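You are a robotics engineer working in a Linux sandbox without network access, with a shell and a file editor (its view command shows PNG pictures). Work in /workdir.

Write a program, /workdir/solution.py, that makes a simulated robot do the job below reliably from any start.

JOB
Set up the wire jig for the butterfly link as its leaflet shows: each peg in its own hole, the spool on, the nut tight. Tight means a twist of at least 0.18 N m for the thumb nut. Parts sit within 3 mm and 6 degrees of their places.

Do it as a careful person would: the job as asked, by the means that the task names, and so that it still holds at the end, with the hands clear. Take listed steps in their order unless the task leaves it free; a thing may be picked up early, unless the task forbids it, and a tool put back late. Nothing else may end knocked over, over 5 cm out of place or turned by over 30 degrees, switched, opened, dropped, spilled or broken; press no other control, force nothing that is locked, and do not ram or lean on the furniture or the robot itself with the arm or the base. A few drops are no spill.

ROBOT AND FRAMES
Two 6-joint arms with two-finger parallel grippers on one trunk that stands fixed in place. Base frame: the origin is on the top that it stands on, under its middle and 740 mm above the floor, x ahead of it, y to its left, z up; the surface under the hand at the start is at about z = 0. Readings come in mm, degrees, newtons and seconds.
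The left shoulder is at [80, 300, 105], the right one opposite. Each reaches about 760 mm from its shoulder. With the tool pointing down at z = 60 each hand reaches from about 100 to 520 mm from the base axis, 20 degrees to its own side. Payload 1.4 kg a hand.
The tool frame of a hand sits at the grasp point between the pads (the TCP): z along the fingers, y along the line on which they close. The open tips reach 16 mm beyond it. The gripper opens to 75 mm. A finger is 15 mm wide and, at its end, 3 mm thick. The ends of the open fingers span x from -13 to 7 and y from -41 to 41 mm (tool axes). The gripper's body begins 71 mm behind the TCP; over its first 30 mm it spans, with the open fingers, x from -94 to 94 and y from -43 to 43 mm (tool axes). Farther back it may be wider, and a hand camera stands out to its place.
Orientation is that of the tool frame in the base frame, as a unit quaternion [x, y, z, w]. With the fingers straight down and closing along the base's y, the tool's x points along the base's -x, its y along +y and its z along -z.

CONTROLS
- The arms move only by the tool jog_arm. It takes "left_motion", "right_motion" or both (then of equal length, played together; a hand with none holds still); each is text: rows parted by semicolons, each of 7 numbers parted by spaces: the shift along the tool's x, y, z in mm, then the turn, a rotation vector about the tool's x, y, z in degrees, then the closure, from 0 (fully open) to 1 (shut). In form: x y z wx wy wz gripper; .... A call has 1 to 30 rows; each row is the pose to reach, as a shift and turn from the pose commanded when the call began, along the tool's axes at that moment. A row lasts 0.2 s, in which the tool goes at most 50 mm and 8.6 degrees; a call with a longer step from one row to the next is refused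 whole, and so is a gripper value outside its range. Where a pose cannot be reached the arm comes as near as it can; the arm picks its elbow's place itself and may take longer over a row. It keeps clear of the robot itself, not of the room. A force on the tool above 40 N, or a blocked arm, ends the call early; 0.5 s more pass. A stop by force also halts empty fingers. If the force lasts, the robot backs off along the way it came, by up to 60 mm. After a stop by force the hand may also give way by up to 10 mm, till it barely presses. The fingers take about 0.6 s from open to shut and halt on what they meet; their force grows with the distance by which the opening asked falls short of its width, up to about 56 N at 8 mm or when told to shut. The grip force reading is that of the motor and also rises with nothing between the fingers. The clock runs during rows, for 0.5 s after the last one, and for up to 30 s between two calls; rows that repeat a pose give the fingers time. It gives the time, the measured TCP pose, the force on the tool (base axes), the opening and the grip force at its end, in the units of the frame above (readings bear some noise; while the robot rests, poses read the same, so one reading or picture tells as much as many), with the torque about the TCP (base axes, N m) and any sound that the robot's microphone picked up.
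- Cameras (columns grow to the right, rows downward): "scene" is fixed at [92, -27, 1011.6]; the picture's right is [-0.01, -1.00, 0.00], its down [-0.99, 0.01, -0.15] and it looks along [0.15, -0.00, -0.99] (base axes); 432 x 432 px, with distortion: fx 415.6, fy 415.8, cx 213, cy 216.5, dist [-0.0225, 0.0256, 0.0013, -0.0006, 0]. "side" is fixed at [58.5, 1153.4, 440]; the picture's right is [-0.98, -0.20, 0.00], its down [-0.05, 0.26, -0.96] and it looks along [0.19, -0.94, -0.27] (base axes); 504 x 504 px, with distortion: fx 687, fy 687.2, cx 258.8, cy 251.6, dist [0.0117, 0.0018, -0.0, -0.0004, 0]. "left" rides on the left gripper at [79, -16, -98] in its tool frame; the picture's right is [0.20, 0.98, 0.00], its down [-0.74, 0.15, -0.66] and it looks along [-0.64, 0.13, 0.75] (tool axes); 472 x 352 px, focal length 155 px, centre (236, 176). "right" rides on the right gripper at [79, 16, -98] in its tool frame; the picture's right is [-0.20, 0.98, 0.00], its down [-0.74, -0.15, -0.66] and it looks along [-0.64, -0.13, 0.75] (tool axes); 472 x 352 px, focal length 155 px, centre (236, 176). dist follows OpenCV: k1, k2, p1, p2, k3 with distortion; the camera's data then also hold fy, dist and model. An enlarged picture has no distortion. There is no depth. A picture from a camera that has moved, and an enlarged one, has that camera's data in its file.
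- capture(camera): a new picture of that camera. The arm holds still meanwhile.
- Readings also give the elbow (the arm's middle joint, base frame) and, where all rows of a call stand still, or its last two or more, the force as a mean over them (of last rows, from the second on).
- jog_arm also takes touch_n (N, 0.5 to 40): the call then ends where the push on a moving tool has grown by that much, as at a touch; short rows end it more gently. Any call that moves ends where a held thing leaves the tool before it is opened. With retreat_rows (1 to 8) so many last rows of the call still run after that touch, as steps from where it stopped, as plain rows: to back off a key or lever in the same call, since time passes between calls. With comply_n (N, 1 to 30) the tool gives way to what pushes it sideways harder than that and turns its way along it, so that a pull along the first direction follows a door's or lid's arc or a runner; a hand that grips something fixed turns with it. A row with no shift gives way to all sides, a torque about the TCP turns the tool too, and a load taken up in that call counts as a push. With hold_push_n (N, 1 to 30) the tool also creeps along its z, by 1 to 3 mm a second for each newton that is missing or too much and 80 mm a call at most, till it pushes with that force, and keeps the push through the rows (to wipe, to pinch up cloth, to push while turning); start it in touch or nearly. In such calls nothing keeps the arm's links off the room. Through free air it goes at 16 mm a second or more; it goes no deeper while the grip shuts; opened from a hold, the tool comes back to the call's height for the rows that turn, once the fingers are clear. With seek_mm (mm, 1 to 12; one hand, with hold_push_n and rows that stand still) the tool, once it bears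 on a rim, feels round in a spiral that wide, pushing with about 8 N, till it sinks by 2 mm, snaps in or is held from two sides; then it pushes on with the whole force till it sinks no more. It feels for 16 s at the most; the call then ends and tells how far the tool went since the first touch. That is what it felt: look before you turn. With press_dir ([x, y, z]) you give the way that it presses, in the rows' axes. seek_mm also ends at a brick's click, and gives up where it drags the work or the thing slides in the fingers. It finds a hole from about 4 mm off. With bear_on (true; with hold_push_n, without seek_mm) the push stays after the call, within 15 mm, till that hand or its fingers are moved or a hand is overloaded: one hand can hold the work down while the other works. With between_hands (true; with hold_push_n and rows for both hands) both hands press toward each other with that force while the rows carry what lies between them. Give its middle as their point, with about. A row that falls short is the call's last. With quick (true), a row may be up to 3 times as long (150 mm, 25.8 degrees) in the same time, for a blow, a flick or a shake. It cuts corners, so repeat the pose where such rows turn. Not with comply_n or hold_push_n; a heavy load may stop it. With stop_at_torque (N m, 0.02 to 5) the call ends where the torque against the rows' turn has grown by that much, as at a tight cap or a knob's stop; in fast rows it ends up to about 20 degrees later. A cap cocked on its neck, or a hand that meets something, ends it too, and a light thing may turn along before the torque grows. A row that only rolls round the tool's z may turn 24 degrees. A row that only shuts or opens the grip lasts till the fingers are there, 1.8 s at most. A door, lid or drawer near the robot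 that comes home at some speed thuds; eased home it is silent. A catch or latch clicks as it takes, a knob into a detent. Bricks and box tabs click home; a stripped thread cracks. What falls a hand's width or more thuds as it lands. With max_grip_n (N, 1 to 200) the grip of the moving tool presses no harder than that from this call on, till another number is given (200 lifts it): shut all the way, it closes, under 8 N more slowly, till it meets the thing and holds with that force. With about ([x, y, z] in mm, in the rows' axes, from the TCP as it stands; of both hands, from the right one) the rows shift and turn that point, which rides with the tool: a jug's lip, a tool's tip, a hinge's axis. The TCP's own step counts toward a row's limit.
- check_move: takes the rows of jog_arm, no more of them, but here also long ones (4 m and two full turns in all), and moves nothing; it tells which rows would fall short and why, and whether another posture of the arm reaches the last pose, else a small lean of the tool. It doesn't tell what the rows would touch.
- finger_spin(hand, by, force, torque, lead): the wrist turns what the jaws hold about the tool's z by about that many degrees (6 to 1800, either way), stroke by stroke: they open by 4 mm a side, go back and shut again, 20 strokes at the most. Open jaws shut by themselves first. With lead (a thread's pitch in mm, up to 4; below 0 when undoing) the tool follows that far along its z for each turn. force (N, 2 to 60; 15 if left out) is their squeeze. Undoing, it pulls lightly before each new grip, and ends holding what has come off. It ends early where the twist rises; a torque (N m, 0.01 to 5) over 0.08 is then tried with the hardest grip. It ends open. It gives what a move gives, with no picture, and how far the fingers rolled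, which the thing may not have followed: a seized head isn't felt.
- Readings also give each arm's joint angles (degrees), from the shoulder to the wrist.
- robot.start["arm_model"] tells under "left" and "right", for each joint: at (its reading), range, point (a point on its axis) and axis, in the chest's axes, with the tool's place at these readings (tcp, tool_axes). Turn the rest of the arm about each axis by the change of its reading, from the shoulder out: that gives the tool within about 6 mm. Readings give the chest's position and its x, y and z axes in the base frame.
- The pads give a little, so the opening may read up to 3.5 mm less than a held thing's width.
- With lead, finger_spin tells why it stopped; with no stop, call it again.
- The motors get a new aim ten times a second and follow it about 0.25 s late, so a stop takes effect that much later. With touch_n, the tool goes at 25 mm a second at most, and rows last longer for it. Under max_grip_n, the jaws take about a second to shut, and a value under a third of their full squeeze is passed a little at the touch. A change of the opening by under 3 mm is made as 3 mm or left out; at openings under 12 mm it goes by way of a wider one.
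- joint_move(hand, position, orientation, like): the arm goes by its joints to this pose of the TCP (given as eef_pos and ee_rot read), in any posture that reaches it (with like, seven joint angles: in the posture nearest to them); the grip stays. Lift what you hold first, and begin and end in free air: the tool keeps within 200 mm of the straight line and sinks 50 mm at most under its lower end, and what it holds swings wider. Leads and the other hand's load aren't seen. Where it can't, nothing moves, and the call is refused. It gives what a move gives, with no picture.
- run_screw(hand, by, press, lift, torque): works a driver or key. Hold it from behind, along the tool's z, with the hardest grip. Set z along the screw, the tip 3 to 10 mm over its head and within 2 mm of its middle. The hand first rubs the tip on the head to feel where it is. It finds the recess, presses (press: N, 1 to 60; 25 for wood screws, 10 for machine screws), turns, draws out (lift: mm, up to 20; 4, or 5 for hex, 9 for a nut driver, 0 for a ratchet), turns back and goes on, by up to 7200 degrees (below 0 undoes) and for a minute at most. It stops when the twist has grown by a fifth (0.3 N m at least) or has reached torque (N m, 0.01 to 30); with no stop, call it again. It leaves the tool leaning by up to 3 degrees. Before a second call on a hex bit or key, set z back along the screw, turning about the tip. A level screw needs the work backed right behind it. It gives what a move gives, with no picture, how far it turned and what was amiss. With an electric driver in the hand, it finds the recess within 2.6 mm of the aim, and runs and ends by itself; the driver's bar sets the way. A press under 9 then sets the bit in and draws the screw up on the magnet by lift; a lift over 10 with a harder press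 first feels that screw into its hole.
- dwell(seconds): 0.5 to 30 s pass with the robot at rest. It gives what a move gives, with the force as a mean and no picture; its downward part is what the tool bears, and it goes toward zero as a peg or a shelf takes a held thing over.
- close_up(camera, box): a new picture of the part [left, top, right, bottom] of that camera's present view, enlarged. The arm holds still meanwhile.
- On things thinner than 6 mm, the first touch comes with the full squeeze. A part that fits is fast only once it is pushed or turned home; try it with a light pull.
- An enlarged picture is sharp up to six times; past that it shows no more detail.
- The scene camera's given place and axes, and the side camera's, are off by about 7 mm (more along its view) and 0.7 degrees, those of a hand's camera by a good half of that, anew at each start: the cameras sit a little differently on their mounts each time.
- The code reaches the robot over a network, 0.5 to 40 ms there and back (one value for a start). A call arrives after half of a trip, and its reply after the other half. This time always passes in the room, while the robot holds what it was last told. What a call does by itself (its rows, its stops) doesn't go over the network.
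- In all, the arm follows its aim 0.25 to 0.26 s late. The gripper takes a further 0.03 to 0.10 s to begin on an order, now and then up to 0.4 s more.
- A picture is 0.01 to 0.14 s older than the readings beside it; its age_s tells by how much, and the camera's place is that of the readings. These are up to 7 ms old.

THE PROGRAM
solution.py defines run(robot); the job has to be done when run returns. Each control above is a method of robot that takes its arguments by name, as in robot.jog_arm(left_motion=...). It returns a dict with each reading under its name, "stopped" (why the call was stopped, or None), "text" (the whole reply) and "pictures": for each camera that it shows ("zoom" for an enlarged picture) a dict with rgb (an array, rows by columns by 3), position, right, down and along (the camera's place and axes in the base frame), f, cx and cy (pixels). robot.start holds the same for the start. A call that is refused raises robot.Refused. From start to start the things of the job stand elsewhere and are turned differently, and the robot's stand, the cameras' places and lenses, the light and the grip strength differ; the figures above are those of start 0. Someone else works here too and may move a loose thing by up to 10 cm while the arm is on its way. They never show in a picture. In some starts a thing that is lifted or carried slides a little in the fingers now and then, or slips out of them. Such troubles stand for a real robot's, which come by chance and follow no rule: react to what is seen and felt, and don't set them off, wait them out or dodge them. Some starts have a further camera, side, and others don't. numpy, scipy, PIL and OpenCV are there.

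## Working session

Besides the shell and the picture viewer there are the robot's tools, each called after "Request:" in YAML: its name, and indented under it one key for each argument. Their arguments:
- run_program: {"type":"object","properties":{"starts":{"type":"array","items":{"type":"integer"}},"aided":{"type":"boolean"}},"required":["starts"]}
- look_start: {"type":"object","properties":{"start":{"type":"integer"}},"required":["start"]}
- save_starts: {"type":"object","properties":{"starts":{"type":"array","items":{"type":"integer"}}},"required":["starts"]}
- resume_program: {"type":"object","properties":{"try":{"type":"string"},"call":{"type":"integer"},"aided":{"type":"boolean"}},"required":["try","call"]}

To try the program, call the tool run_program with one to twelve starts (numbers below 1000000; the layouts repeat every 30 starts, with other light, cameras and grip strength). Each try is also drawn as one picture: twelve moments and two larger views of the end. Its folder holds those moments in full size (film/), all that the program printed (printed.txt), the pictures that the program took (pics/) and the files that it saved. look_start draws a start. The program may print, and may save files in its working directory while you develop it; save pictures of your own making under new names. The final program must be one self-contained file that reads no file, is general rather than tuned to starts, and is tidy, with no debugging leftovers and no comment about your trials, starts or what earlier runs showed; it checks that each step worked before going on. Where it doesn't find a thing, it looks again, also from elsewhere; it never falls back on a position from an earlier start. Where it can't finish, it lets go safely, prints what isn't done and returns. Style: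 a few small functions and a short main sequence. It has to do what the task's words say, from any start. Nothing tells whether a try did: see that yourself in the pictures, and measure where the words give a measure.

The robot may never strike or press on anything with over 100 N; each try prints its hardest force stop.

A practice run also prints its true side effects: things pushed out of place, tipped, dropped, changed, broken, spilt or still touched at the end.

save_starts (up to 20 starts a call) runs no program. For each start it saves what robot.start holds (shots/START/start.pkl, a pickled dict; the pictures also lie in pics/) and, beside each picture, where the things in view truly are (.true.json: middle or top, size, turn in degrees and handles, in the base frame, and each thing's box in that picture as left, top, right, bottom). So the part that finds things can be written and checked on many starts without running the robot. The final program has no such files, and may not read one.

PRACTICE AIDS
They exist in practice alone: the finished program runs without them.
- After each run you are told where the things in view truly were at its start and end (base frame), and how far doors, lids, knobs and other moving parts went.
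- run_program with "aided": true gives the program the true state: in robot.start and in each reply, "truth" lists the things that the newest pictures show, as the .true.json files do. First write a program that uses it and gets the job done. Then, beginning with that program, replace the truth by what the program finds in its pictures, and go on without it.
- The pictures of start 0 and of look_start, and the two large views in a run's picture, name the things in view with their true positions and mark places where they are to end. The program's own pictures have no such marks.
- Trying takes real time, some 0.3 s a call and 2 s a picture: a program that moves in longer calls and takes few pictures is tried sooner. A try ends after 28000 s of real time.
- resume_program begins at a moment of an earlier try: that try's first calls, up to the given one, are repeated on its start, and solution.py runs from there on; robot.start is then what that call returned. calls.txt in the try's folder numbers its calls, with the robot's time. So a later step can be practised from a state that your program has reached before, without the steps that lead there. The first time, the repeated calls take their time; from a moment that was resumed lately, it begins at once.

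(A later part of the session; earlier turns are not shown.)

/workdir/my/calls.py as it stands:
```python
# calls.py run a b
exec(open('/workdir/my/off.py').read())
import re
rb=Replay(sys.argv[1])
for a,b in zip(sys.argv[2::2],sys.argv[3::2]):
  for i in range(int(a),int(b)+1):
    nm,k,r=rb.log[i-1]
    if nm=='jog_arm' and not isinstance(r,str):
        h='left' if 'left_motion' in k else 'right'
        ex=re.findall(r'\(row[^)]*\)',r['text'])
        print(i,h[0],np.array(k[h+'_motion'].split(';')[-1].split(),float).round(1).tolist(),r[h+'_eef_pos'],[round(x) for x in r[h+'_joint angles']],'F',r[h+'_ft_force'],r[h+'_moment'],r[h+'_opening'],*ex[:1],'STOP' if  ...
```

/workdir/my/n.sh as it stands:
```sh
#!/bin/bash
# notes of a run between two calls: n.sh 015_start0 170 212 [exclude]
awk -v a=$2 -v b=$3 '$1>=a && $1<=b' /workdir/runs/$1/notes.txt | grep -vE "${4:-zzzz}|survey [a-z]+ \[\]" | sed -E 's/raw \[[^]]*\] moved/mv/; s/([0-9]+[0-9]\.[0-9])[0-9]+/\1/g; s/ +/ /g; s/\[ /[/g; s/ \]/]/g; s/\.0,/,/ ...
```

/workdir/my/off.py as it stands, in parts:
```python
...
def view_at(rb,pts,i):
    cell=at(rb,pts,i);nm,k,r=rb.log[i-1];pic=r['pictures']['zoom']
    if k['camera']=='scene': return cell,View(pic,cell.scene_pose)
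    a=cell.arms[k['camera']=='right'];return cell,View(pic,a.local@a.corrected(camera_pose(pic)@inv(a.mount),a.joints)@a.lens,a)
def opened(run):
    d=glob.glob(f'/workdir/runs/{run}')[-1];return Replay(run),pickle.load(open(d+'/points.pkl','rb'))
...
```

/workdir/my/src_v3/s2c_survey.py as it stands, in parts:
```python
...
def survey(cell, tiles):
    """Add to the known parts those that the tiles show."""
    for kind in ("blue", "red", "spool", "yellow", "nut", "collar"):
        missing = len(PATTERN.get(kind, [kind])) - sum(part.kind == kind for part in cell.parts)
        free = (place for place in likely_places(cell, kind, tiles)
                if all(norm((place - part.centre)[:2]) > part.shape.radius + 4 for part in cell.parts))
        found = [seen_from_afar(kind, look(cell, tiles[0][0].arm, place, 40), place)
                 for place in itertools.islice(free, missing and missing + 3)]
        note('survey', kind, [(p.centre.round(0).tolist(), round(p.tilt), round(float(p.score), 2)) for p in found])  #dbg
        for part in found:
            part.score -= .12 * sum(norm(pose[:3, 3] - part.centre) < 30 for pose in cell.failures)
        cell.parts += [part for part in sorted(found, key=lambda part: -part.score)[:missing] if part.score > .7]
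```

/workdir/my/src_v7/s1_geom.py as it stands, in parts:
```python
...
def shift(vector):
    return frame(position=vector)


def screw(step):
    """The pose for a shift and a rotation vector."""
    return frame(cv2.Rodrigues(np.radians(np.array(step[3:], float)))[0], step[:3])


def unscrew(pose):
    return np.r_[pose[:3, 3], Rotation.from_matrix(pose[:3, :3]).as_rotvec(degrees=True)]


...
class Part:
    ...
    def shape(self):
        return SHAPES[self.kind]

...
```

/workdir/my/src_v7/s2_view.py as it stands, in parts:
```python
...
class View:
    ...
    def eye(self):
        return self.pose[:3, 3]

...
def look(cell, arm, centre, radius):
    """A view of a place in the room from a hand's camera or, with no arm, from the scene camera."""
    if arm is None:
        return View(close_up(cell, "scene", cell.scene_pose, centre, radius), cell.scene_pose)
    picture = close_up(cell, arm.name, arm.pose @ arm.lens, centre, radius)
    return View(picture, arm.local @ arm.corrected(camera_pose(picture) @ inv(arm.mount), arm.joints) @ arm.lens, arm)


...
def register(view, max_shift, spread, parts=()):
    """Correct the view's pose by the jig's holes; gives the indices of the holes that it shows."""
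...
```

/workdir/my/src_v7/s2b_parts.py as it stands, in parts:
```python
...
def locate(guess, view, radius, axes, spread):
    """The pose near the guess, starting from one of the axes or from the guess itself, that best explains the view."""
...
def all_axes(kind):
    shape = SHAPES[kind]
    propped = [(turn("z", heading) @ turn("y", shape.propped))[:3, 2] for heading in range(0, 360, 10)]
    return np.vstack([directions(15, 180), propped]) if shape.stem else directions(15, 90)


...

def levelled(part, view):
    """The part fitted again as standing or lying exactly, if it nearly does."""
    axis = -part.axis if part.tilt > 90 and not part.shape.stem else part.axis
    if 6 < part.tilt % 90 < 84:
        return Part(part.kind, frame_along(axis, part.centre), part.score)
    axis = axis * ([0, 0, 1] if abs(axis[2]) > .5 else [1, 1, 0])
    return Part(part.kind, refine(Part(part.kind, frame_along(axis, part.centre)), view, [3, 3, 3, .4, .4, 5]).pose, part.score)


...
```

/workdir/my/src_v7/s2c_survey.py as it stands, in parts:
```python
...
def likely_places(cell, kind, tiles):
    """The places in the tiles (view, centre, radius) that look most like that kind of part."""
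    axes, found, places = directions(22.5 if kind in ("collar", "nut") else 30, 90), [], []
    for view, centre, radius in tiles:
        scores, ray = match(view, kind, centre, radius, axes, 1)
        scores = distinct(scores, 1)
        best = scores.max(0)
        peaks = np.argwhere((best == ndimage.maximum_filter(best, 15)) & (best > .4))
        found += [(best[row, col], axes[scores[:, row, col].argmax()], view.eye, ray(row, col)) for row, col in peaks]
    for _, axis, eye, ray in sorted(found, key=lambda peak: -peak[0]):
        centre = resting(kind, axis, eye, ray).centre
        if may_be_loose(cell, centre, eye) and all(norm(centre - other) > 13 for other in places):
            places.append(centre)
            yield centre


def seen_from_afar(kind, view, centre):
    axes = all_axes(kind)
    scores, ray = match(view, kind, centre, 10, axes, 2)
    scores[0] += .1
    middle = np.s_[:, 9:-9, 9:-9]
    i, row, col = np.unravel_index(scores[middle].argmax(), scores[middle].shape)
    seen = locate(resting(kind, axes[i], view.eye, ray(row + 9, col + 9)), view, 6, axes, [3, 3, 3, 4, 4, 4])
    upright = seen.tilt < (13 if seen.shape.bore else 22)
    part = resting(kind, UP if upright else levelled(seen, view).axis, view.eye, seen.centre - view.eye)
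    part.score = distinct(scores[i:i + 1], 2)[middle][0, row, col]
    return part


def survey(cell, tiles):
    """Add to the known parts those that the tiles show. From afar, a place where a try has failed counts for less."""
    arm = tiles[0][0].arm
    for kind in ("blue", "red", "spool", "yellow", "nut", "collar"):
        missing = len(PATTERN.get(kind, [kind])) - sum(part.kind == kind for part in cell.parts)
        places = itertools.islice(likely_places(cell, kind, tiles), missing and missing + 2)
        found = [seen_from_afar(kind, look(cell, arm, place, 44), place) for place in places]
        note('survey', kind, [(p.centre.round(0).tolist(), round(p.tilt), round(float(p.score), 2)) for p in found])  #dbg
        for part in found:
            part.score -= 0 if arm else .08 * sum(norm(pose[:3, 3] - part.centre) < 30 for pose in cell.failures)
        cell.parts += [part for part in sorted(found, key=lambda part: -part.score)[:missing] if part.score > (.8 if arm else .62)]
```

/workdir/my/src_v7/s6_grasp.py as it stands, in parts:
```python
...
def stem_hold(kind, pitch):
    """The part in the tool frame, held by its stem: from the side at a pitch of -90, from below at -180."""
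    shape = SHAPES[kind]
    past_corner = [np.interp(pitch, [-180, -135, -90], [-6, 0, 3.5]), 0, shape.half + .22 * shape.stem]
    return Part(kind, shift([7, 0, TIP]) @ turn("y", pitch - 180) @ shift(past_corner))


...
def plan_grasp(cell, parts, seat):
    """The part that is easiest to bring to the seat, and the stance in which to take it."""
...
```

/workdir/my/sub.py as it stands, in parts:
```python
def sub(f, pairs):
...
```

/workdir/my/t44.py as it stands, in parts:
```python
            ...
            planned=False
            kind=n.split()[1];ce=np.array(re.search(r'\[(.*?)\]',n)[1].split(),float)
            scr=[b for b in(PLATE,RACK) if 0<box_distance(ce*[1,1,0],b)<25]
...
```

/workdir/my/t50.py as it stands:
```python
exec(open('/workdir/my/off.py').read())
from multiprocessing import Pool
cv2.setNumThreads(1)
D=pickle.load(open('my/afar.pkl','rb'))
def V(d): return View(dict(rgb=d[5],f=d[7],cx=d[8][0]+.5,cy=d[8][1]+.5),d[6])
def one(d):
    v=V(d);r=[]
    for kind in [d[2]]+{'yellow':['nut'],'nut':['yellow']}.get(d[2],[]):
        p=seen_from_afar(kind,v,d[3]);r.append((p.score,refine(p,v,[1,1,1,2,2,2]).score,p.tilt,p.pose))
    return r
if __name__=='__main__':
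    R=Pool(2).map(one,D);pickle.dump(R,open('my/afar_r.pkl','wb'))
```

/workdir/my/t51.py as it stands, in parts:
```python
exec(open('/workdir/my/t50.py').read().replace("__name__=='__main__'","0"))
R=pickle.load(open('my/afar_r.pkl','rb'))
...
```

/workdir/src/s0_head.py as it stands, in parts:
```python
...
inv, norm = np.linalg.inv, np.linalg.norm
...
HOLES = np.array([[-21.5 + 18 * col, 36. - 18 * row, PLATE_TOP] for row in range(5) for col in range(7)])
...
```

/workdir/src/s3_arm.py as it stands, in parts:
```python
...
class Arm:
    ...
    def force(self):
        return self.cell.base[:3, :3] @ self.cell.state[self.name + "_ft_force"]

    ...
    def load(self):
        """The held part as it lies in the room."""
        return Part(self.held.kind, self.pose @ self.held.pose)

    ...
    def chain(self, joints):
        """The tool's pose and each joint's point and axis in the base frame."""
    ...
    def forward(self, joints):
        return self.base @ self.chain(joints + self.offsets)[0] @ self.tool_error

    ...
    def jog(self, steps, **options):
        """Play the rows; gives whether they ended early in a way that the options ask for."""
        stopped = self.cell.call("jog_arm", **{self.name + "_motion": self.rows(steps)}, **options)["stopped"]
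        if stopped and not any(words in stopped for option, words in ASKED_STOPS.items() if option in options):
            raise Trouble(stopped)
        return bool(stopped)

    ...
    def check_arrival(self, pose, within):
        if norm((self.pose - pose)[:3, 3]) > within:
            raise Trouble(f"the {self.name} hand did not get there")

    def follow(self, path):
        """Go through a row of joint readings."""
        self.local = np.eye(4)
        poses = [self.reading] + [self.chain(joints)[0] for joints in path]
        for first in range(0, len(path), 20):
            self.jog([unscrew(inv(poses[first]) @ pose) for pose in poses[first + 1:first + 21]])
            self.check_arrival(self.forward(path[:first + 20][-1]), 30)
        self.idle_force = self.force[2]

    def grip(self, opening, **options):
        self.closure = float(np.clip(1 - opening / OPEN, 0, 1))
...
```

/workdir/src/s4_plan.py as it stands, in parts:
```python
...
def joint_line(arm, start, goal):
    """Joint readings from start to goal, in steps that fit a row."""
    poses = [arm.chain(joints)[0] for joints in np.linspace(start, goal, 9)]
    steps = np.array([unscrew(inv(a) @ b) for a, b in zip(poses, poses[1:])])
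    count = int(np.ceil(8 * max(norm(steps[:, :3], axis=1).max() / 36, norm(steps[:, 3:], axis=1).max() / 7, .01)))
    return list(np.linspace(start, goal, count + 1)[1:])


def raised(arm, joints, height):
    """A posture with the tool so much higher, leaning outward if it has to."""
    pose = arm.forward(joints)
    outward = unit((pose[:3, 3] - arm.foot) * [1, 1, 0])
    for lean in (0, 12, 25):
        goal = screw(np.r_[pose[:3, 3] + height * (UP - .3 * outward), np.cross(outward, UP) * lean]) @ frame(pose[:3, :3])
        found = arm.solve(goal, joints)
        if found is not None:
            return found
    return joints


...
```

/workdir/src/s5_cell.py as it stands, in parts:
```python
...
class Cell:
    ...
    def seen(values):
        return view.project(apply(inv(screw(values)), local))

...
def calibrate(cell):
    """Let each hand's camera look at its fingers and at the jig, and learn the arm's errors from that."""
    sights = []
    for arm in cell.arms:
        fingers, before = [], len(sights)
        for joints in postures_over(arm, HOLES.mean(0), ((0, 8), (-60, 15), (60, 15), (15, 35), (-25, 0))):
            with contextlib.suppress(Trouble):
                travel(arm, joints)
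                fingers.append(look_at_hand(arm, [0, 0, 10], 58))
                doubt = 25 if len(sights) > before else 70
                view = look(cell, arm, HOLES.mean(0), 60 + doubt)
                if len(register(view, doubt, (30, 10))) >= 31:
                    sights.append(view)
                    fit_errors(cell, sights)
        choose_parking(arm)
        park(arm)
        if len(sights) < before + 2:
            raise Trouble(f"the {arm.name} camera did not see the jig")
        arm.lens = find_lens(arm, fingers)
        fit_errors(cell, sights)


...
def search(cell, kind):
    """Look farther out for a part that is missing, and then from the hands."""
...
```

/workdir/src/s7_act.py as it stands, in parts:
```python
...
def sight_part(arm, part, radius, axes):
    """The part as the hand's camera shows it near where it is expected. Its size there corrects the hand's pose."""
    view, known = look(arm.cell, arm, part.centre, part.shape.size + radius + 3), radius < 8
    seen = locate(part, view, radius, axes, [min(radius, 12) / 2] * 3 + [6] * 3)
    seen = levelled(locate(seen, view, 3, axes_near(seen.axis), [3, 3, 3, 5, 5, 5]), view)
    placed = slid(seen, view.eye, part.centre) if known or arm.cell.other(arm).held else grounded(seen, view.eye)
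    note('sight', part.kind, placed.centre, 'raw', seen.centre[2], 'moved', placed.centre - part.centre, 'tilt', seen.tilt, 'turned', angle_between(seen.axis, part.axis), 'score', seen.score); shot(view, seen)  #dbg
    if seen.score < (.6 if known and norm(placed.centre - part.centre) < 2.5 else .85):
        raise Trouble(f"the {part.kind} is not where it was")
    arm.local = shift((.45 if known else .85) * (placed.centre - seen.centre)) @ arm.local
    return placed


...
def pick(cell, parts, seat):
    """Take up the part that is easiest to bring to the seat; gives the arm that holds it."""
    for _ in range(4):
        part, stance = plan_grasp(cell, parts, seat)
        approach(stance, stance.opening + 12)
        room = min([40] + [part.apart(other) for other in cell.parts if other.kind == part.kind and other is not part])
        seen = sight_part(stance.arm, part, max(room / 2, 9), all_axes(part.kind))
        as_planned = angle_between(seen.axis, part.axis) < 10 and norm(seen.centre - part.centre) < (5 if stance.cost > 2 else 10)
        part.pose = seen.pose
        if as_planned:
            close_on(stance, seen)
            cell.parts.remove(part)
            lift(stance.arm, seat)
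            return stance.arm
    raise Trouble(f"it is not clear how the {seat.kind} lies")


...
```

```bash
cd /workdir && python3 - <<'EOF'
exec(open('my/sub.py').read())
sub('s2b_parts.py',[('''def levelled(part, view):
''','''def doubt(part, view):
    """How much better the brass nut explains what was located as a yellow peg."""
    if part.kind != "yellow":
        return 0.
    rival = locate(Part("nut", part.pose), view, 10, all_axes("nut"), [4] * 6)
    return 2 * max(0, rival.score - part.score - .2)


def levelled(part, view):
''')])
sub('s2c_survey.py',[
('''[middle][0, row, col]
''','''[middle][0, row, col] - doubt(seen, view)
'''),
("all(norm(centre - other) > 13 for","all(norm((centre - other)[:2]) > 13 for"),
("missing and missing + 2","missing and missing + 3")])
sub('s5_cell.py',[
('''                doubt = 25 if len(sights) > before else 70
                view = look(cell, arm, HOLES.mean(0), 60 + doubt)
                if len(register(view, doubt, (30, 10))) >= 31:
''','''                leeway = 25 if len(sights) > before else 70
                view = look(cell, arm, HOLES.mean(0), 60 + leeway)
                if len(register(view, leeway, (30, 10))) >= 31:
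''')])
sub('s7_act.py',[
('''    if seen.score < (.6 if known and norm(placed.centre - part.centre) < 2.5 else .85):
''','''    if seen.score < (.6 if known and norm(placed.centre - part.centre) < 2.5 else .85 + doubt(seen, view)):
''')])
EOF
cat > my/t52.py <<'EOF'
exec(open('/workdir/my/t50.py').read().replace("__name__=='__main__'","0"))
import re
R=pickle.load(open('my/afar_r.pkl','rb'))
print(sorted((round(float(seen_from_afar('yellow',V(d),d[3]).score),2),round(float(r[0][0]),2)) for d,r in zip(D,R) if d[2]=='yellow' and .75<r[0][0]<1.34 and r[1][0]>1.1))
for run in('028_start26','028_start21'):
    rb,pts=opened(run);o=[]
    for j,n in rb.notes:
        if n.startswith('sight yellow'):
            ce=np.array(re.search(r'\[(.*?)\]',n)[1].split(),float);c,v=view_at(rb,pts,j)
            p=locate(Part('yellow',shift(ce)),v,8,all_axes('yellow'),[4]*3+[6]*3);o.append('%d:%.2f/%.2f'%(j,p.score,doubt(p,v)))
    print(run,*o)
EOF
python3 my/t52.py; my/n.sh 028_start28 780 1040 'down|jig|still|survey [brsyc]|SEATED|gap' | cut -c1-200 | head -60
```

```text
[(-0.76, 0.92), (-0.71, 0.85), (-0.52, 0.76), (-0.46, 0.78), (-0.37, 1.07), (-0.24, 0.9), (-0.16, 0.85), (0.16, 0.79), (0.3, 0.97), (0.34, 1.08), (0.37, 1.09), (0.38, 1.0), (0.38, 1.08), (0.8, 1.1), (1.19, 1.19), (1.25, 1.25), (1.26, 1.26), (1.26, 1.26), (1.26, 1.26), (1.27, 1.27), (1.29, 1.29), (1.29, 1.29), (1.3, 1.3), (1.3, 1.3), (1.3, 1.3), (1.31, 1.31), (1.32, 1.32), (1.32, 1.32), (1.32, 1.32), (1.32, 1.32), (1.33, 1.33), (1.33, 1.33), (1.33, 1.33), (1.33, 1.33), (1.33, 1.33), (1.33, 1.33)]
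028_start26 302:0.96/1.08 306:1.75/0.00 309:1.83/0.00 314:1.69/0.00 348:0.82/1.36 384:0.69/1.68 421:0.87/0.96 427:1.07/1.25 430:0.57/1.97 469:0.86/0.99 475:1.09/1.09 480:1.06/1.00 483:0.76/1.29 486:0.95/1.52 535:0.90/1.22 541:1.27/1.17 544:1.17/0.60 550:0.92/1.38 585:1.72/0.00 589:1.73/0.00 592:1.71/0.00 597:1.68/0.00 609:1.41/0.00 612:1.59/0.00 618:1.48/0.00
028_start21 259:0.81/1.67 294:0.77/1.35 299:1.85/0.00 303:1.79/0.00 305:1.73/0.00 345:0.46/2.04 384:1.35/0.00 388:1.50/0.00 395:1.55/0.00 400:1.59/0.00 410:1.71/0.00 413:1.67/0.00 420:1.71/0.00
785 laid [0.04 -0.56 -7.33]
804 survey nut [([-182,-100,13.0],57,1.24),([-275,28,11.0],16,0.42),([-86,63,24.0],104,-0.19)]
811 plan spool [-205.4 128.8 25.] 0 left cost 2.82 0.42 hold [0.5 0 12.] [-0 -0 -1.] open 63.0 [8.25 30.3 77.2 73.8 91.2 59.9]
814 sight spool [-203.5 126.9 25.] raw 23.1 moved [1.94 -1.92 0.] tilt 0.32 turned 0.32 score 2.08
817 sight spool [-203.6 126.7 25.0] raw 24.6 moved [-0.16 -0.21 0.06] tilt 0.38 turned 0.07 score 2.25
820 sight spool [-203.7 126.8 25.1] raw 25.1 moved [-0.1 0.1 0.09] tilt 0.38 turned 0.00 score 2.32
820 closing [0.9 -0.01 0.09] [0 0 -1.]
822 held [1.02 0.24 11.7] mv [-0.38 0.24 -0.3] axis [0 0.01 -1.] turned 0.04 score 2.12 open 49.0
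825 held [1.11 0.2 11.6] mv [0.09 -0.03 -0.1] axis [0 0.01 -1.] turned 0.03 score 1.98 open 49.0
853 held [1.19 0.23 11.4] mv [0.08 0.02 -0.23] axis [-0.01 -0 -1.] turned 0.59 score 1.98 open 49.0
857 plan collar [-276.0 27.7 4.5] 0 left cost 8.69 2.94 hold [0.5 0 16.] [-0 -0 -1.] open 43.0 [-4.56 10.2 108.3 62.7 91.2 47.1]
860 sight collar [-274.9 26.3 4.5] raw 1.67 moved [1.15 -1.37 0.] tilt 0.07 turned 0.07 score 1.61
863 sight collar [-275.6 25.1 4.77] raw 5.03 moved [-0.73 -1.23 0.27] tilt 0.13 turned 0.06 score 1.63
865 sight collar [-275.1 25.0 4.39] raw 4.75 moved [0.52 -0.04 -0.38] tilt 0.04 turned 0.09 score 1.43
865 closing [0.33 -0.05 0.37] [0 0 -1.]
867 held [0.8 0.22 16.0] mv [-0.04 0.22 -0.33] axis [-0 -0.01 -1.] turned 0.59 score 1.24 open 28.3
870 held [1.94 0.36 16.7] mv [1.15 0.14 0.7] axis [-0 -0.01 -1.] turned 0.11 score 1.50 open 27.6
894 held [2.15 0.25 16.2] mv [0.21 -0.11 -0.47] axis [-0 -0 -1.] turned 0.44 score 1.27 open 27.6
898 plan nut [-182.0 -99.6 13.] 57 left cost 25.8 2.69 hold [-3.44 0 13.9] [0.94 -0 -0.34] open 39.4 [25.8 0.19 121.2 72.2 88.5 10.2]
901 sight nut [-183.7 -103.2 13.] raw 14.2 moved [-1.7 -3.64 0.] tilt 56.8 turned 1.42 score 1.80
905 sight nut [-183.5 -103.8 12.7] raw 12.8 moved [0.16 -0.64 -0.27] tilt 56.3 turned 0.44 score 1.79
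911 sight nut [-184.2 -104.1 12.7] raw 12.8 moved [-0.64 -0.21 0.] tilt 56.6 turned 0.35 score 1.88
912 closing [-0.17 0.36 -0.64] [0.94 0.01 -0.34]
914 held [-3.94 -0.35 13.0] mv [-0.34 -0.35 -0.28] axis [0.94 0.01 -0.33] turned 0.27 score 1.29 open 23.2
915 lay [-155 50 21.5] [0.5 0 0.87] 0.90
916 TROUBLE stopped in row 10 (left hand): the held thing left the tool; the commanded pose is now the measured one
929 survey nut [([-143,-5,17.0],165,1.25),([-88,59,37.0],76,-0.24)]
933 plan nut [-142.7 -5.06 17.5] 165 right cost 10.6 0.79 hold [4.59 -0 22.4] [0.26 0 0.97] open 22.0 [71.0 40.7 60.4 49.3 111 37.8]
938 sight nut [-145.4 -3.28 14.5] raw 18.8 moved [-2.69 1.78 -3.] tilt 179.8 turned 15.1 score 1.84
938 plan nut [-145.4 -3.28 14.5] 180 left cost 12.1 0.60 hold [1 0 21.6] [0 0 1.] open 22.0 [28.8 10.5 104.2 66.4 91.1 5.63]
943 sight nut [-143.7 -7.03 14.5] raw 15.7 moved [1.65 -3.74 0.] tilt 179.9 turned 0.20 score 1.80
947 sight nut [-143.6 -7.67 14.1] raw 14.6 moved [0.14 -0.64 -0.39] tilt 179.9 turned 0.09 score 1.86
949 sight nut [-143.1 -8.04 13.8] raw 14.5 moved [0.51 -0.37 -0.26] tilt 179.9 turned 0.06 score 1.39
949 closing [0.32 0.01 -0.5] [0 0 1.]
951 held [1.04 -0.1 20.9] mv [-0.28 -0.1 -0.15] axis [-0.03 0.01 1.] turned 1.89 score 1.38 open 13.8
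953 held [1.11 -0.13 20.9] mv [0.07 -0.03 -0.06] axis [-0.04 0.01 1.] turned 0.49 score 1.33 open 13.8
953 meeting 0.60 75.9 [30.3 58.3 201.6] [0.97 0.23 0.09] [17.1 -6.95 126.6 -11.0 12.2 -7.95] [22.2 2.58 138.4 -57.1 28.5 36.5]
956 held [1.42 -0.17 20.8] mv [0.31 -0.04 -0.04] axis [0 -0.01 1.] turned 2.75 score 1.31 open 13.6
960 sight nut [17.1 52.2 199.5] raw 198.5 moved [0.31 -0.27 1.09] tilt 89.8 turned 3.22 score 1.84
965 sight nut [17.5 51.2 200.3] raw 200.2 moved [0.34 -0.98 0.88] tilt 89.8 turned 0.42 score 1.85
967 sight nut [17.4 50.6 200.4] raw 200.5 moved [-0.08 -0.59 0.02] tilt 89.8 turned 0.71 score 1.69
967 closing [0.51 -0.08 0.52] [0 0.02 -1.]
969 held [1.49 0.17 13.8] mv [0.48 0.17 -0.15] axis [-0.06 0.02 -1.] turned 3.70 score 1.37 open 24.8
976 held [1.68 0.16 13.5] mv [0.19 -0.02 -0.36] axis [-0.09 0.02 -1.] turned 1.80 score 1.31 open 24.8
992 held [1.85 0.23 13.5] mv [0.18 0.08 0.07] axis [-0.11 -0.01 -0.99] turned 1.95 score 1.32 open 24.8
997 TROUBLE the right hand did not get there
998 TROUBLE the right hand did not get there
999 TROUBLE the right hand did not get there
1000 TROUBLE the right hand did not get there
1012 survey nut [([-87,59,37.0],76,-0.17)]
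1025 nut -40 130 [1.18 -1.75 6.6] 1.79
1028 stroke [3.68 -1.75 10.7] [0.73 1.5 0.1] 0.04 23.7 False
1033 stroke [-0.13 -1.17 12.5] [0.64 -0.33 2.2] 0.02 24.6 False
1038 stroke [1.41 -1.38 11.6] [1.47 0.38 1.] 0.05 25.3 False
```

```bash
cd /workdir && python3 my/calls.py 028_start28 994 1003 | cut -c1-290; grep -n "TROUBLE" runs/028_start28/notes.txt | cut -c1-100 | head -4
```

```text
994 r [-2.9, -0.9, -29.8, 0.0, 0.0, 0.0, 0.5] [278.2, 137.5, 135.2] [60, 42, 0, 45, 82, 96, 95] F [-0.5, -1.1, -0.7] [0.15, -0.08, 0.01] 39.8 
997 r [-317.4, -386.5, -157.2, 5.5, -18.2, 12.0, 0.5] [364.0, 41.8, 172.7] [45, 33, 0, 51, 82, 96, 83] F [1.7, 1.8, 0.2] [0.19, -0.17, -0.03] 39.8 (row 4: joint 4 at its end (1 is at the shoulder) 
998 r [-179.4, -438.0, -138.0, 13.0, -18.9, 10.8, 0.5] [396.3, -24.3, 192.2] [36, 28, 0, 54, 82, 97, 76] F [1.3, 1.1, 0.1] [0.13, -0.2, -0.02] 39.8 (row 3: joint 4 at its end (1 is at the shoulder) 
999 r [-97.2, -437.9, -120.7, 16.5, -17.6, 10.5, 0.5] [410.3, -114.3, 215.3] [25, 20, 0, 60, 82, 97, 66] F [2.8, 0.1, 1.0] [0.1, -0.18, 0.0] 39.8 (row 3: joint 4 at its end (1 is at the shoulder) 
1000 r [-26.7, -397.0, -88.0, 17.0, -15.0, 9.0, 0.5] [336.0, -353.2, 255.0] [-12, -2, 0, 76, 85, 97, 34] F [1.4, -0.1, 0.9] [-0.03, -0.15, -0.02] 39.8 (row 8: joint 4 at its end (1 is at the shoulder) 
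1001 r [76.3, -189.6, -11.1, 9.4, -6.3, 5.1, 0.5] [133.1, -424.5, 222.2] [-58, -34, 0, 105, 84, 91, -3] F [-0.5, 0.6, -0.1] [0.0, -0.01, -0.03] 39.8 
110:266 TROUBLE stopped in row 3 (right hand): the held thing left the tool; the commanded pose is n
140:364 TROUBLE the right hand did not get there
296:673 TROUBLE the right hand did not get there
348:773 TROUBLE stopped in row 4 (left hand): the held thing left the tool; the commanded pose is no
```

```bash
cd /workdir && my/n.sh 028_start28 335 364 'down|jig|still|survey|SEATED|gap' | cut -c1-200 | tail -8; python3 my/calls.py 028_start28 358 364 | cut -c1-250;  my/n.sh 028_start28 640 673 'down|jig|still|survey|SEATED|gap' | cut -c1-200 | tail -6; python3 my/calls.py 028_start28 667 673 | cut -c1-250
```

```text
338 meeting 0.95 38.1 [13.4 12.7 137.8] [-0.75 -0.18 0.63] [39.9 -17.7 123.3 34.7 58.7 -85.0] [29.0 25.0 92.4 72.1 45.0 83.0]
341 held [17.0 -0 11.5] mv [0.01 -0.04 -0.02] axis [1 0 -0.03] turned 0.74 score 1.59 open 4.60
345 sight blue [24.1 17.1 131.4] raw 131.6 moved [0.12 2.54 0.13] tilt 46.0 turned 1.30 score 1.59
349 sight blue [24.2 18.1 131.5] raw 131.9 moved [0.12 1.04 0.1] tilt 45.9 turned 0.14 score 1.61
356 sight blue [24.1 17.0 131.6] raw 131.6 moved [-0.17 -1.15 0.03] tilt 45.9 turned 0.06 score 1.56
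359 closing [0.38 0.1 -0.42] [-0.18 -0.01 -0.98]
361 held [-0.01 0.03 11.5] mv [-0.89 0.03 -0.04] axis [-0.18 0.02 -0.98] turned 1.63 score 0.63 open 12.7
364 TROUBLE the right hand did not get there
358 l [-0.8, -0.5, -0.6, 0.0, 0.0, 0.0, 0.6] [297.7, 7.9, 134.9] [45, -12, 0, 126, 22, 62, -81] F [0.7, -0.8, 0.3] [0.02, -0.03, -0.04] 27.6 
359 l [-0.6, -0.4, -0.1, 0.0, 0.0, 0.0, 0.6] [296.4, 7.3, 134.9] [45, -12, 0, 126, 22, 62, -81] F [1.1, -0.8, 0.2] [-0.01, 0.03, -0.02] 27.6 
360 l [0.0, 0.0, 0.0, 0.0, 0.0, 0.0, 1.0] [296.3, 7.9, 134.5] [45, -12, 0, 126, 22, 62, -81] F [0.9, -2.2, 0.9] [0.03, 0.02, -0.02] 12.7 
362 r [0.0, 0.0, 0.0, 0.0, 0.0, 0.0, 0.8] [288.6, -4.8, 126.9] [29, 25, 0, 93, 72, 46, 83] F [0.8, 0.5, 1.3] [-0.04, -0.01, -0.01] 18.6 
363 r [0.0, 0.1, -45.0, 0.0, 0.0, 0.0, 0.8] [322.5, -21.8, 158.3] [24, 26, 0, 83, 80, 46, 77] F [-2.9, 0.2, -1.0] [0.09, -0.15, -0.02] 18.6 
364 r [-126.4, -368.5, -214.3, 0.8, -72.1, -1.3, 0.8] [150.2, -433.6, 251.4] [-51, -30, 0, 97, 86, 95, 2] F [-0.1, -0.1, 1.1] [-0.04, -0.04, 0.03] 18.6 
653 sight red [26.7 16.8 132.9] raw 133.4 moved [-0.46 3.23 0.94] tilt 45.9 turned 0.58 score 1.71
657 sight red [26.5 16.6 132.0] raw 132.3 moved [-0.18 -0.16 -0.83] tilt 45.6 turned 0.32 score 1.61
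664 sight red [26.9 15.2 132.6] raw 132.6 moved [0.37 -1.49 0.57] tilt 45.7 turned 0.20 score 1.70
668 closing [-0.37 -0.23 -0.22] [0 -0.01 -1.]
670 held [0.72 -0.05 12.0] mv [0.58 -0.05 0.25] axis [-0 -0 -1.] turned 0.40 score 1.00 open 18.6
673 TROUBLE the right hand did not get there
667 l [0.4, -0.5, -0.7, 0.0, 0.0, 0.0, 0.5] [292.8, 4.3, 137.8] [52, -9, 0, 120, 27, 78, -56] F [0.2, 0.4, 0.2] [0.05, 0.04, -0.01] 33.8 
668 l [0.4, -0.5, -0.7, 0.0, 0.0, 0.0, 0.5] [292.6, 5.5, 137.6] [52, -9, 0, 120, 27, 78, -56] F [0.8, -1.6, 0.0] [-0.01, 0.0, -0.04] 33.8 
669 l [0.0, 0.0, 0.0, 0.0, 0.0, 0.0, 1.0] [292.5, 6.3, 137.8] [52, -9, 0, 120, 27, 78, -56] F [-0.2, -1.1, 0.1] [0.04, 0.01, 0.03] 18.6 
671 r [0.0, 0.0, 0.0, 0.0, 0.0, 0.0, 0.8] [285.8, -13.6, 122.0] [25, 28, 0, 99, 71, 31, 73] F [-2.0, -0.4, -0.4] [-0.02, -0.04, -0.01] 18.6 
672 r [-0.1, -0.1, -45.0, 0.0, 0.0, 0.0, 0.8] [322.5, -38.4, 138.3] [19, 31, 0, 90, 79, 33, 63] F [-3.3, 0.7, -0.8] [0.1, -0.23, -0.01] 18.6 
673 r [-37.4, -354.7, -245.0, 3.0, -86.4, -1.1, 0.8] [323.4, -282.6, 198.9] [-17, 2, 0, 92, 85, 65, 34] F [1.6, -0.3, -0.3] [0.0, -0.13, -0.01] 18.6 (row 9: joint 4 at its end (1 is at the shoulder) 
```

```bash
cd /workdir && for r in 028_start24 028_start25 027_start107; do echo == $r; grep -v "down\| jig\|still\|survey" runs/$r/notes.txt | grep -B5 "TROUBLE.*\(sits badly\|not clear\|not in its\|not in the f\)" | sed 's/  */ /g' | cut -c1-190; done
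```

```text
== 028_start24
197 sight blue [-126.46 80.88 29.26] raw 30.59 moved [ 0.47 -0.53 -0.74] tilt 0.13 turned 0.13 score 1.80
208 sight blue [-127.03 80.45 29.54] raw 30.22 moved [-0.57 -0.43 0.27] tilt 0.03 turned 0.13 score 1.68
210 closing [ 0.2 0.58 -0.27] [-0.34 0. -0.94]
212 held [-0.48 -0.1 11.57] raw [-0.06 -0.02 10.94] moved [-1.18 -0.1 -0.15] axis [-0.35 0. -0.94] turned 0.54 score 0.82 open 12.80
215 held [ 4.18 -0.74 17.75] raw [ 4.18 -0.74 17.75] moved [ 4.67 -0.64 6.18] axis [ 0.11 -0.04 -0.99] turned 27.19 score 0.30 open 13.20
215 TROUBLE the blue sits badly in the fingers
--
309 plan blue [ 95.07 -145.57 9. ] 180 left cost 9.58 0.09 hold [ 6.09 0. 28.07] [ 0.26 -0. 0.97] open 19.00 [79.76 34.07 70.18 63.84 90.86 -6.47]
314 sight blue [ 98. -145.8 9. ] raw 9.40 moved [ 2.94 -0.23 0. ] tilt 179.84 turned 0.13 score 1.50
318 sight blue [ 97.84 -146.17 8.75] raw 10.62 moved [-0.16 -0.37 -0.25] tilt 179.86 turned 0.07 score 1.59
320 sight blue [ 97.76 -146.47 8.55] raw 8.86 moved [-0.09 -0.29 -0.2 ] tilt 179.87 turned 0.01 score 1.45
323 closing [-0.35 -0.31 -0.73] [0.26 0. 0.97]
324 TROUBLE the blue is not in the fingers
--
696 sight collar [-244.4 -47.35 7.42] raw 7.42 moved [-13.85 -18.2 -7.08] tilt 83.82 turned 83.94 score 0.97
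696 plan collar [-244.4 -47.35 7.42] 84 left cost 24.40 1.40 hold [ 0.5 -0. 25. ] [-0. 1. 0.] open 22.00 [ 28.62 6.48 109.93 68.77 97.27 17.04]
699 sight collar [-257.62 -29.38 15.5 ] raw 22.77 moved [-13.23 17.97 8.08] tilt 73.51 turned 10.34 score 0.94
699 plan collar [-257.62 -29.38 15.5 ] 74 left cost 10.07 1.36 hold [ 0.5 0. 12. ] [ 0.5 0. -0.87] open 43.00 [ 2.17 -0.88 123.12 65.95 48.23 -100.75]
702 sight collar [-286.13 -27.74 12. ] raw 5.76 moved [-28.51 1.64 -3.5 ] tilt 34.97 turned 108.48 score 1.16
702 TROUBLE it is not clear how the collar lies
== 028_start25
524 BLOCKED [ 0.36 0.09 -15.82]
525 seek [ 1.27 -0.4 -24.02] [-3.96 0.45 3.2 ]
527 held [-0.1 0.1 15.62] raw [-0.05 0.09 15.56] moved [-0.23 0. -0.36] axis [ 0.58 -0.01 -0.81] turned 4.98 score 1.72 open 28.80
527 gap [-0.16 0.12 -0.3 ] [-3.96 0.45 3.2 ]
531 SEATED collar [ 0.23 -0.07 3.91] 1.36 2.18
531 TROUBLE the collar is not in its place
== 027_start107
558 sight collar [-245.68 153.31 14.5 ] raw 8.80 moved [-4.96 1.82 0. ] tilt 0.16 turned 0.14 score 2.19
558 plan collar [-245.68 153.31 14.5 ] 0 left cost 7.74 2.69 hold [ 0.51 -0. 16. ] [-0. 0. -1.] open 43.00 [ -4.86 11.88 102.43 61.98 87.62 51.92]
561 sight collar [-240.23 151.5 14.5 ] raw 7.83 moved [ 5.45 -1.82 0. ] tilt 0.17 turned 0.13 score 1.99
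561 plan collar [-240.23 151.5 14.5 ] 0 left cost 7.85 2.80 hold [ 0.49 0. 16. ] [-0. -0. -1.] open 43.00 [ 8.43 13.94 99.93 62.8 87.62 -39.56]
564 sight collar [-246.12 153.01 14.5 ] raw 9.34 moved [-5.89 1.51 0. ] tilt 0.18 turned 0.13 score 2.16
564 TROUBLE it is not clear how the collar lies
```

```bash
cd /workdir && python3 - <<'EOF'
exec(open('my/sub.py').read())
sub('s3_arm.py',[
(('''        """Go through a row of joint readings."""''','''        self.idle_force = self.force[2]

'''),'''        """Go through a row of joint readings in stretches, each of which makes up for the drift of the last."""
        self.local, planned = np.eye(4), self.reading
        for stretch in np.array_split(path, int(np.ceil(len(path) / 7))):
            drift, poses = unscrew(inv(planned) @ self.reading), [self.chain(joints)[0] for joints in stretch]
            rows = max(len(poses), norm(drift[:3]) / 10, norm(drift[3:]) / 1.2)
            self.jog([unscrew(inv(self.reading) @ pose @ screw(drift * (1 - row / rows))) for row, pose in enumerate(poses, 1)])
            self.check_arrival(self.forward(stretch[-1]), 30)
            planned = poses[-1]
''')])
sub('s4_plan.py',[
(('''    """Joint readings from start to goal, in steps that fit a row."""''','''

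def raised('''),'''    """Joint readings from start to goal, in steps that fit a row and bowed away from the joints' ends."""
    def line(count):
        straight, bow = np.linspace(start, goal, count + 1), np.sin(np.linspace(0, np.pi, count + 1))[:, None]
        inside = straight.clip(arm.limits[:, 0] + 16, arm.limits[:, 1] - 16)
        return straight + bow * min(1, norm(goal - start) / 60) * (inside - straight)

    poses = [arm.chain(joints)[0] for joints in line(8)]
    steps = np.array([unscrew(inv(a) @ b) for a, b in zip(poses, poses[1:])])
    count = int(np.ceil(8 * max(norm(steps[:, :3], axis=1).max() / 36, norm(steps[:, 3:], axis=1).max() / 7, .01)))
    return list(line(count)[1:])
''')])
sub('s7_act.py',[
('''    for _ in range(4):
        part, stance = plan_grasp(cell, parts, seat)
''','''    for tolerance in (5, 7, 9, 11):
        part, stance = plan_grasp(cell, parts, seat)
'''),
("< (5 if stance.cost > 2 else 10)","< tolerance + 5 * (stance.cost < 2)"),
('''    if seen.score < (.6 if known and norm(placed.centre - part.centre) < 2.5 else .85 + doubt(seen, view)):
''','''    may_be_edge = part.kind == "collar" and abs(seen.axis @ part.axis) < .85
    if seen.score < (.6 if known and norm(placed.centre - part.centre) < 2.5 else .85 + .4 * may_be_edge + doubt(seen, view)):
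''')])
EOF
cat my/sub.py; sed -n '/def follow/,/def grip/p' src/s3_arm.py; sed -n '/^def joint_line/,/^def raised/p' src/s4_plan.py; python3 my/calls.py 028_start24 321 327 | cut -c1-200
```

```text
def sub(f, pairs):
    s=open('/workdir/src/'+f).read()
    for a,b in pairs:
        if isinstance(a,tuple):
            assert a[0] in s and (not a[1] or a[1] in s),(f,a)
            a=s[s.index(a[0]):s.index(a[1]) if a[1] else None]
        assert s.count(a)==1,(f,a)
        s=s.replace(a,b)
    open('/workdir/src/'+f,'w').write(s)
    def follow(self, path):
        """Go through a row of joint readings in stretches, each of which makes up for the drift of the last."""
        self.local, planned = np.eye(4), self.reading
        for stretch in np.array_split(path, int(np.ceil(len(path) / 7))):
            drift, poses = unscrew(inv(planned) @ self.reading), [self.chain(joints)[0] for joints in stretch]
            rows = max(len(poses), norm(drift[:3]) / 10, norm(drift[3:]) / 1.2)
            self.jog([unscrew(inv(self.reading) @ pose @ screw(drift * (1 - row / rows))) for row, pose in enumerate(poses, 1)])
            self.check_arrival(self.forward(stretch[-1]), 30)
            planned = poses[-1]
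        self.idle_force = self.force[2]

    def grip(self, opening, **options):
def joint_line(arm, start, goal):
    """Joint readings from start to goal, in steps that fit a row and bowed away from the joints' ends."""
    def line(count):
        straight, bow = np.linspace(start, goal, count + 1), np.sin(np.linspace(0, np.pi, count + 1))[:, None]
        inside = straight.clip(arm.limits[:, 0] + 16, arm.limits[:, 1] - 16)
        return straight + bow * min(1, norm(goal - start) / 60) * (inside - straight)

    poses = [arm.chain(joints)[0] for joints in line(8)]
    steps = np.array([unscrew(inv(a) @ b) for a, b in zip(poses, poses[1:])])
    count = int(np.ceil(8 * max(norm(steps[:, :3], axis=1).max() / 36, norm(steps[:, 3:], axis=1).max() / 7, .01)))
    return list(line(count)[1:])


def raised(arm, joints, height):
321 l [1.0, -0.2, 0.5, 0.0, 0.0, 0.0, 0.7] [142.3, -120.8, 37.6] [80, 36, 0, 77, 56, 91, -6] F [-0.4, -0.8, 0.5] [0.0, -0.03, 0.03] 19.2 
322 l [-0.3, -0.3, -0.6, 0.0, 0.0, 0.0, 0.7] [142.3, -120.9, 37.6] [80, 36, 0, 77, 56, 91, -6] F [0.7, -0.2, -0.6] [0.03, 0.05, 0.02] 19.2 
323 l [-0.3, -0.3, -0.6, 0.0, 0.0, 0.0, 0.7] [142.2, -121.0, 37.7] [80, 36, 0, 77, 56, 91, -6] F [0.0, 1.0, 0.4] [0.03, 0.04, -0.01] 19.2 
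324 l [0.0, 0.0, 0.0, 0.0, 0.0, 0.0, 1.0] [141.3, -121.1, 37.8] [80, 36, 0, 77, 56, 91, -6] F [-1.0, -0.8, 0.5] [-0.01, 0.02, 0.0] 12.4 
325 l [-7.7, 0.0, -29.0, 0.0, 0.0, 0.0, 1.0] [140.9, -124.6, 64.7] [80, 35, 0, 71, 62, 91, -7] F [1.1, 0.9, -0.7] [-0.01, 0.02, -0.02] 12.4 
326 l [217.6, 184.9, -51.0, -9.2, 2.1, -44.2, 1.0] [308.2, 114.5, 82.9] [38, 8, 0, 104, 56, 92, -4] F [0.2, -0.2, 0.7] [0.04, 0.03, 0.0] 12.4 
327 l [-1.1, -2.5, 24.7, 0.2, -0.9, -0.6, 1.0] [314.9, 105.8, 58.8] [39, 10, 0, 108, 50, 92, -3] F [0.1, 0.2, 1.3] [0.0, 0.01, -0.01] 12.4 
```

```bash
cd /workdir && python3 - <<'EOF'
exec(open('my/sub.py').read())
sub('s6_grasp.py',[
('''    past_corner = [np.interp(pitch, [-180, -135, -90], [-6, 0, 3.5]), 0, shape.half + .22 * shape.stem]
''','''    off_body = 1.1 if shape.bore else np.interp(pitch, [-150, -90], [3.8, 2.4])
    past_corner = [np.interp(pitch, [-180, -135, -90], [-6, 0, 3.5]), 0, shape.half + off_body]
''')])
EOF
my/build.sh
```

```text
(no output)
```

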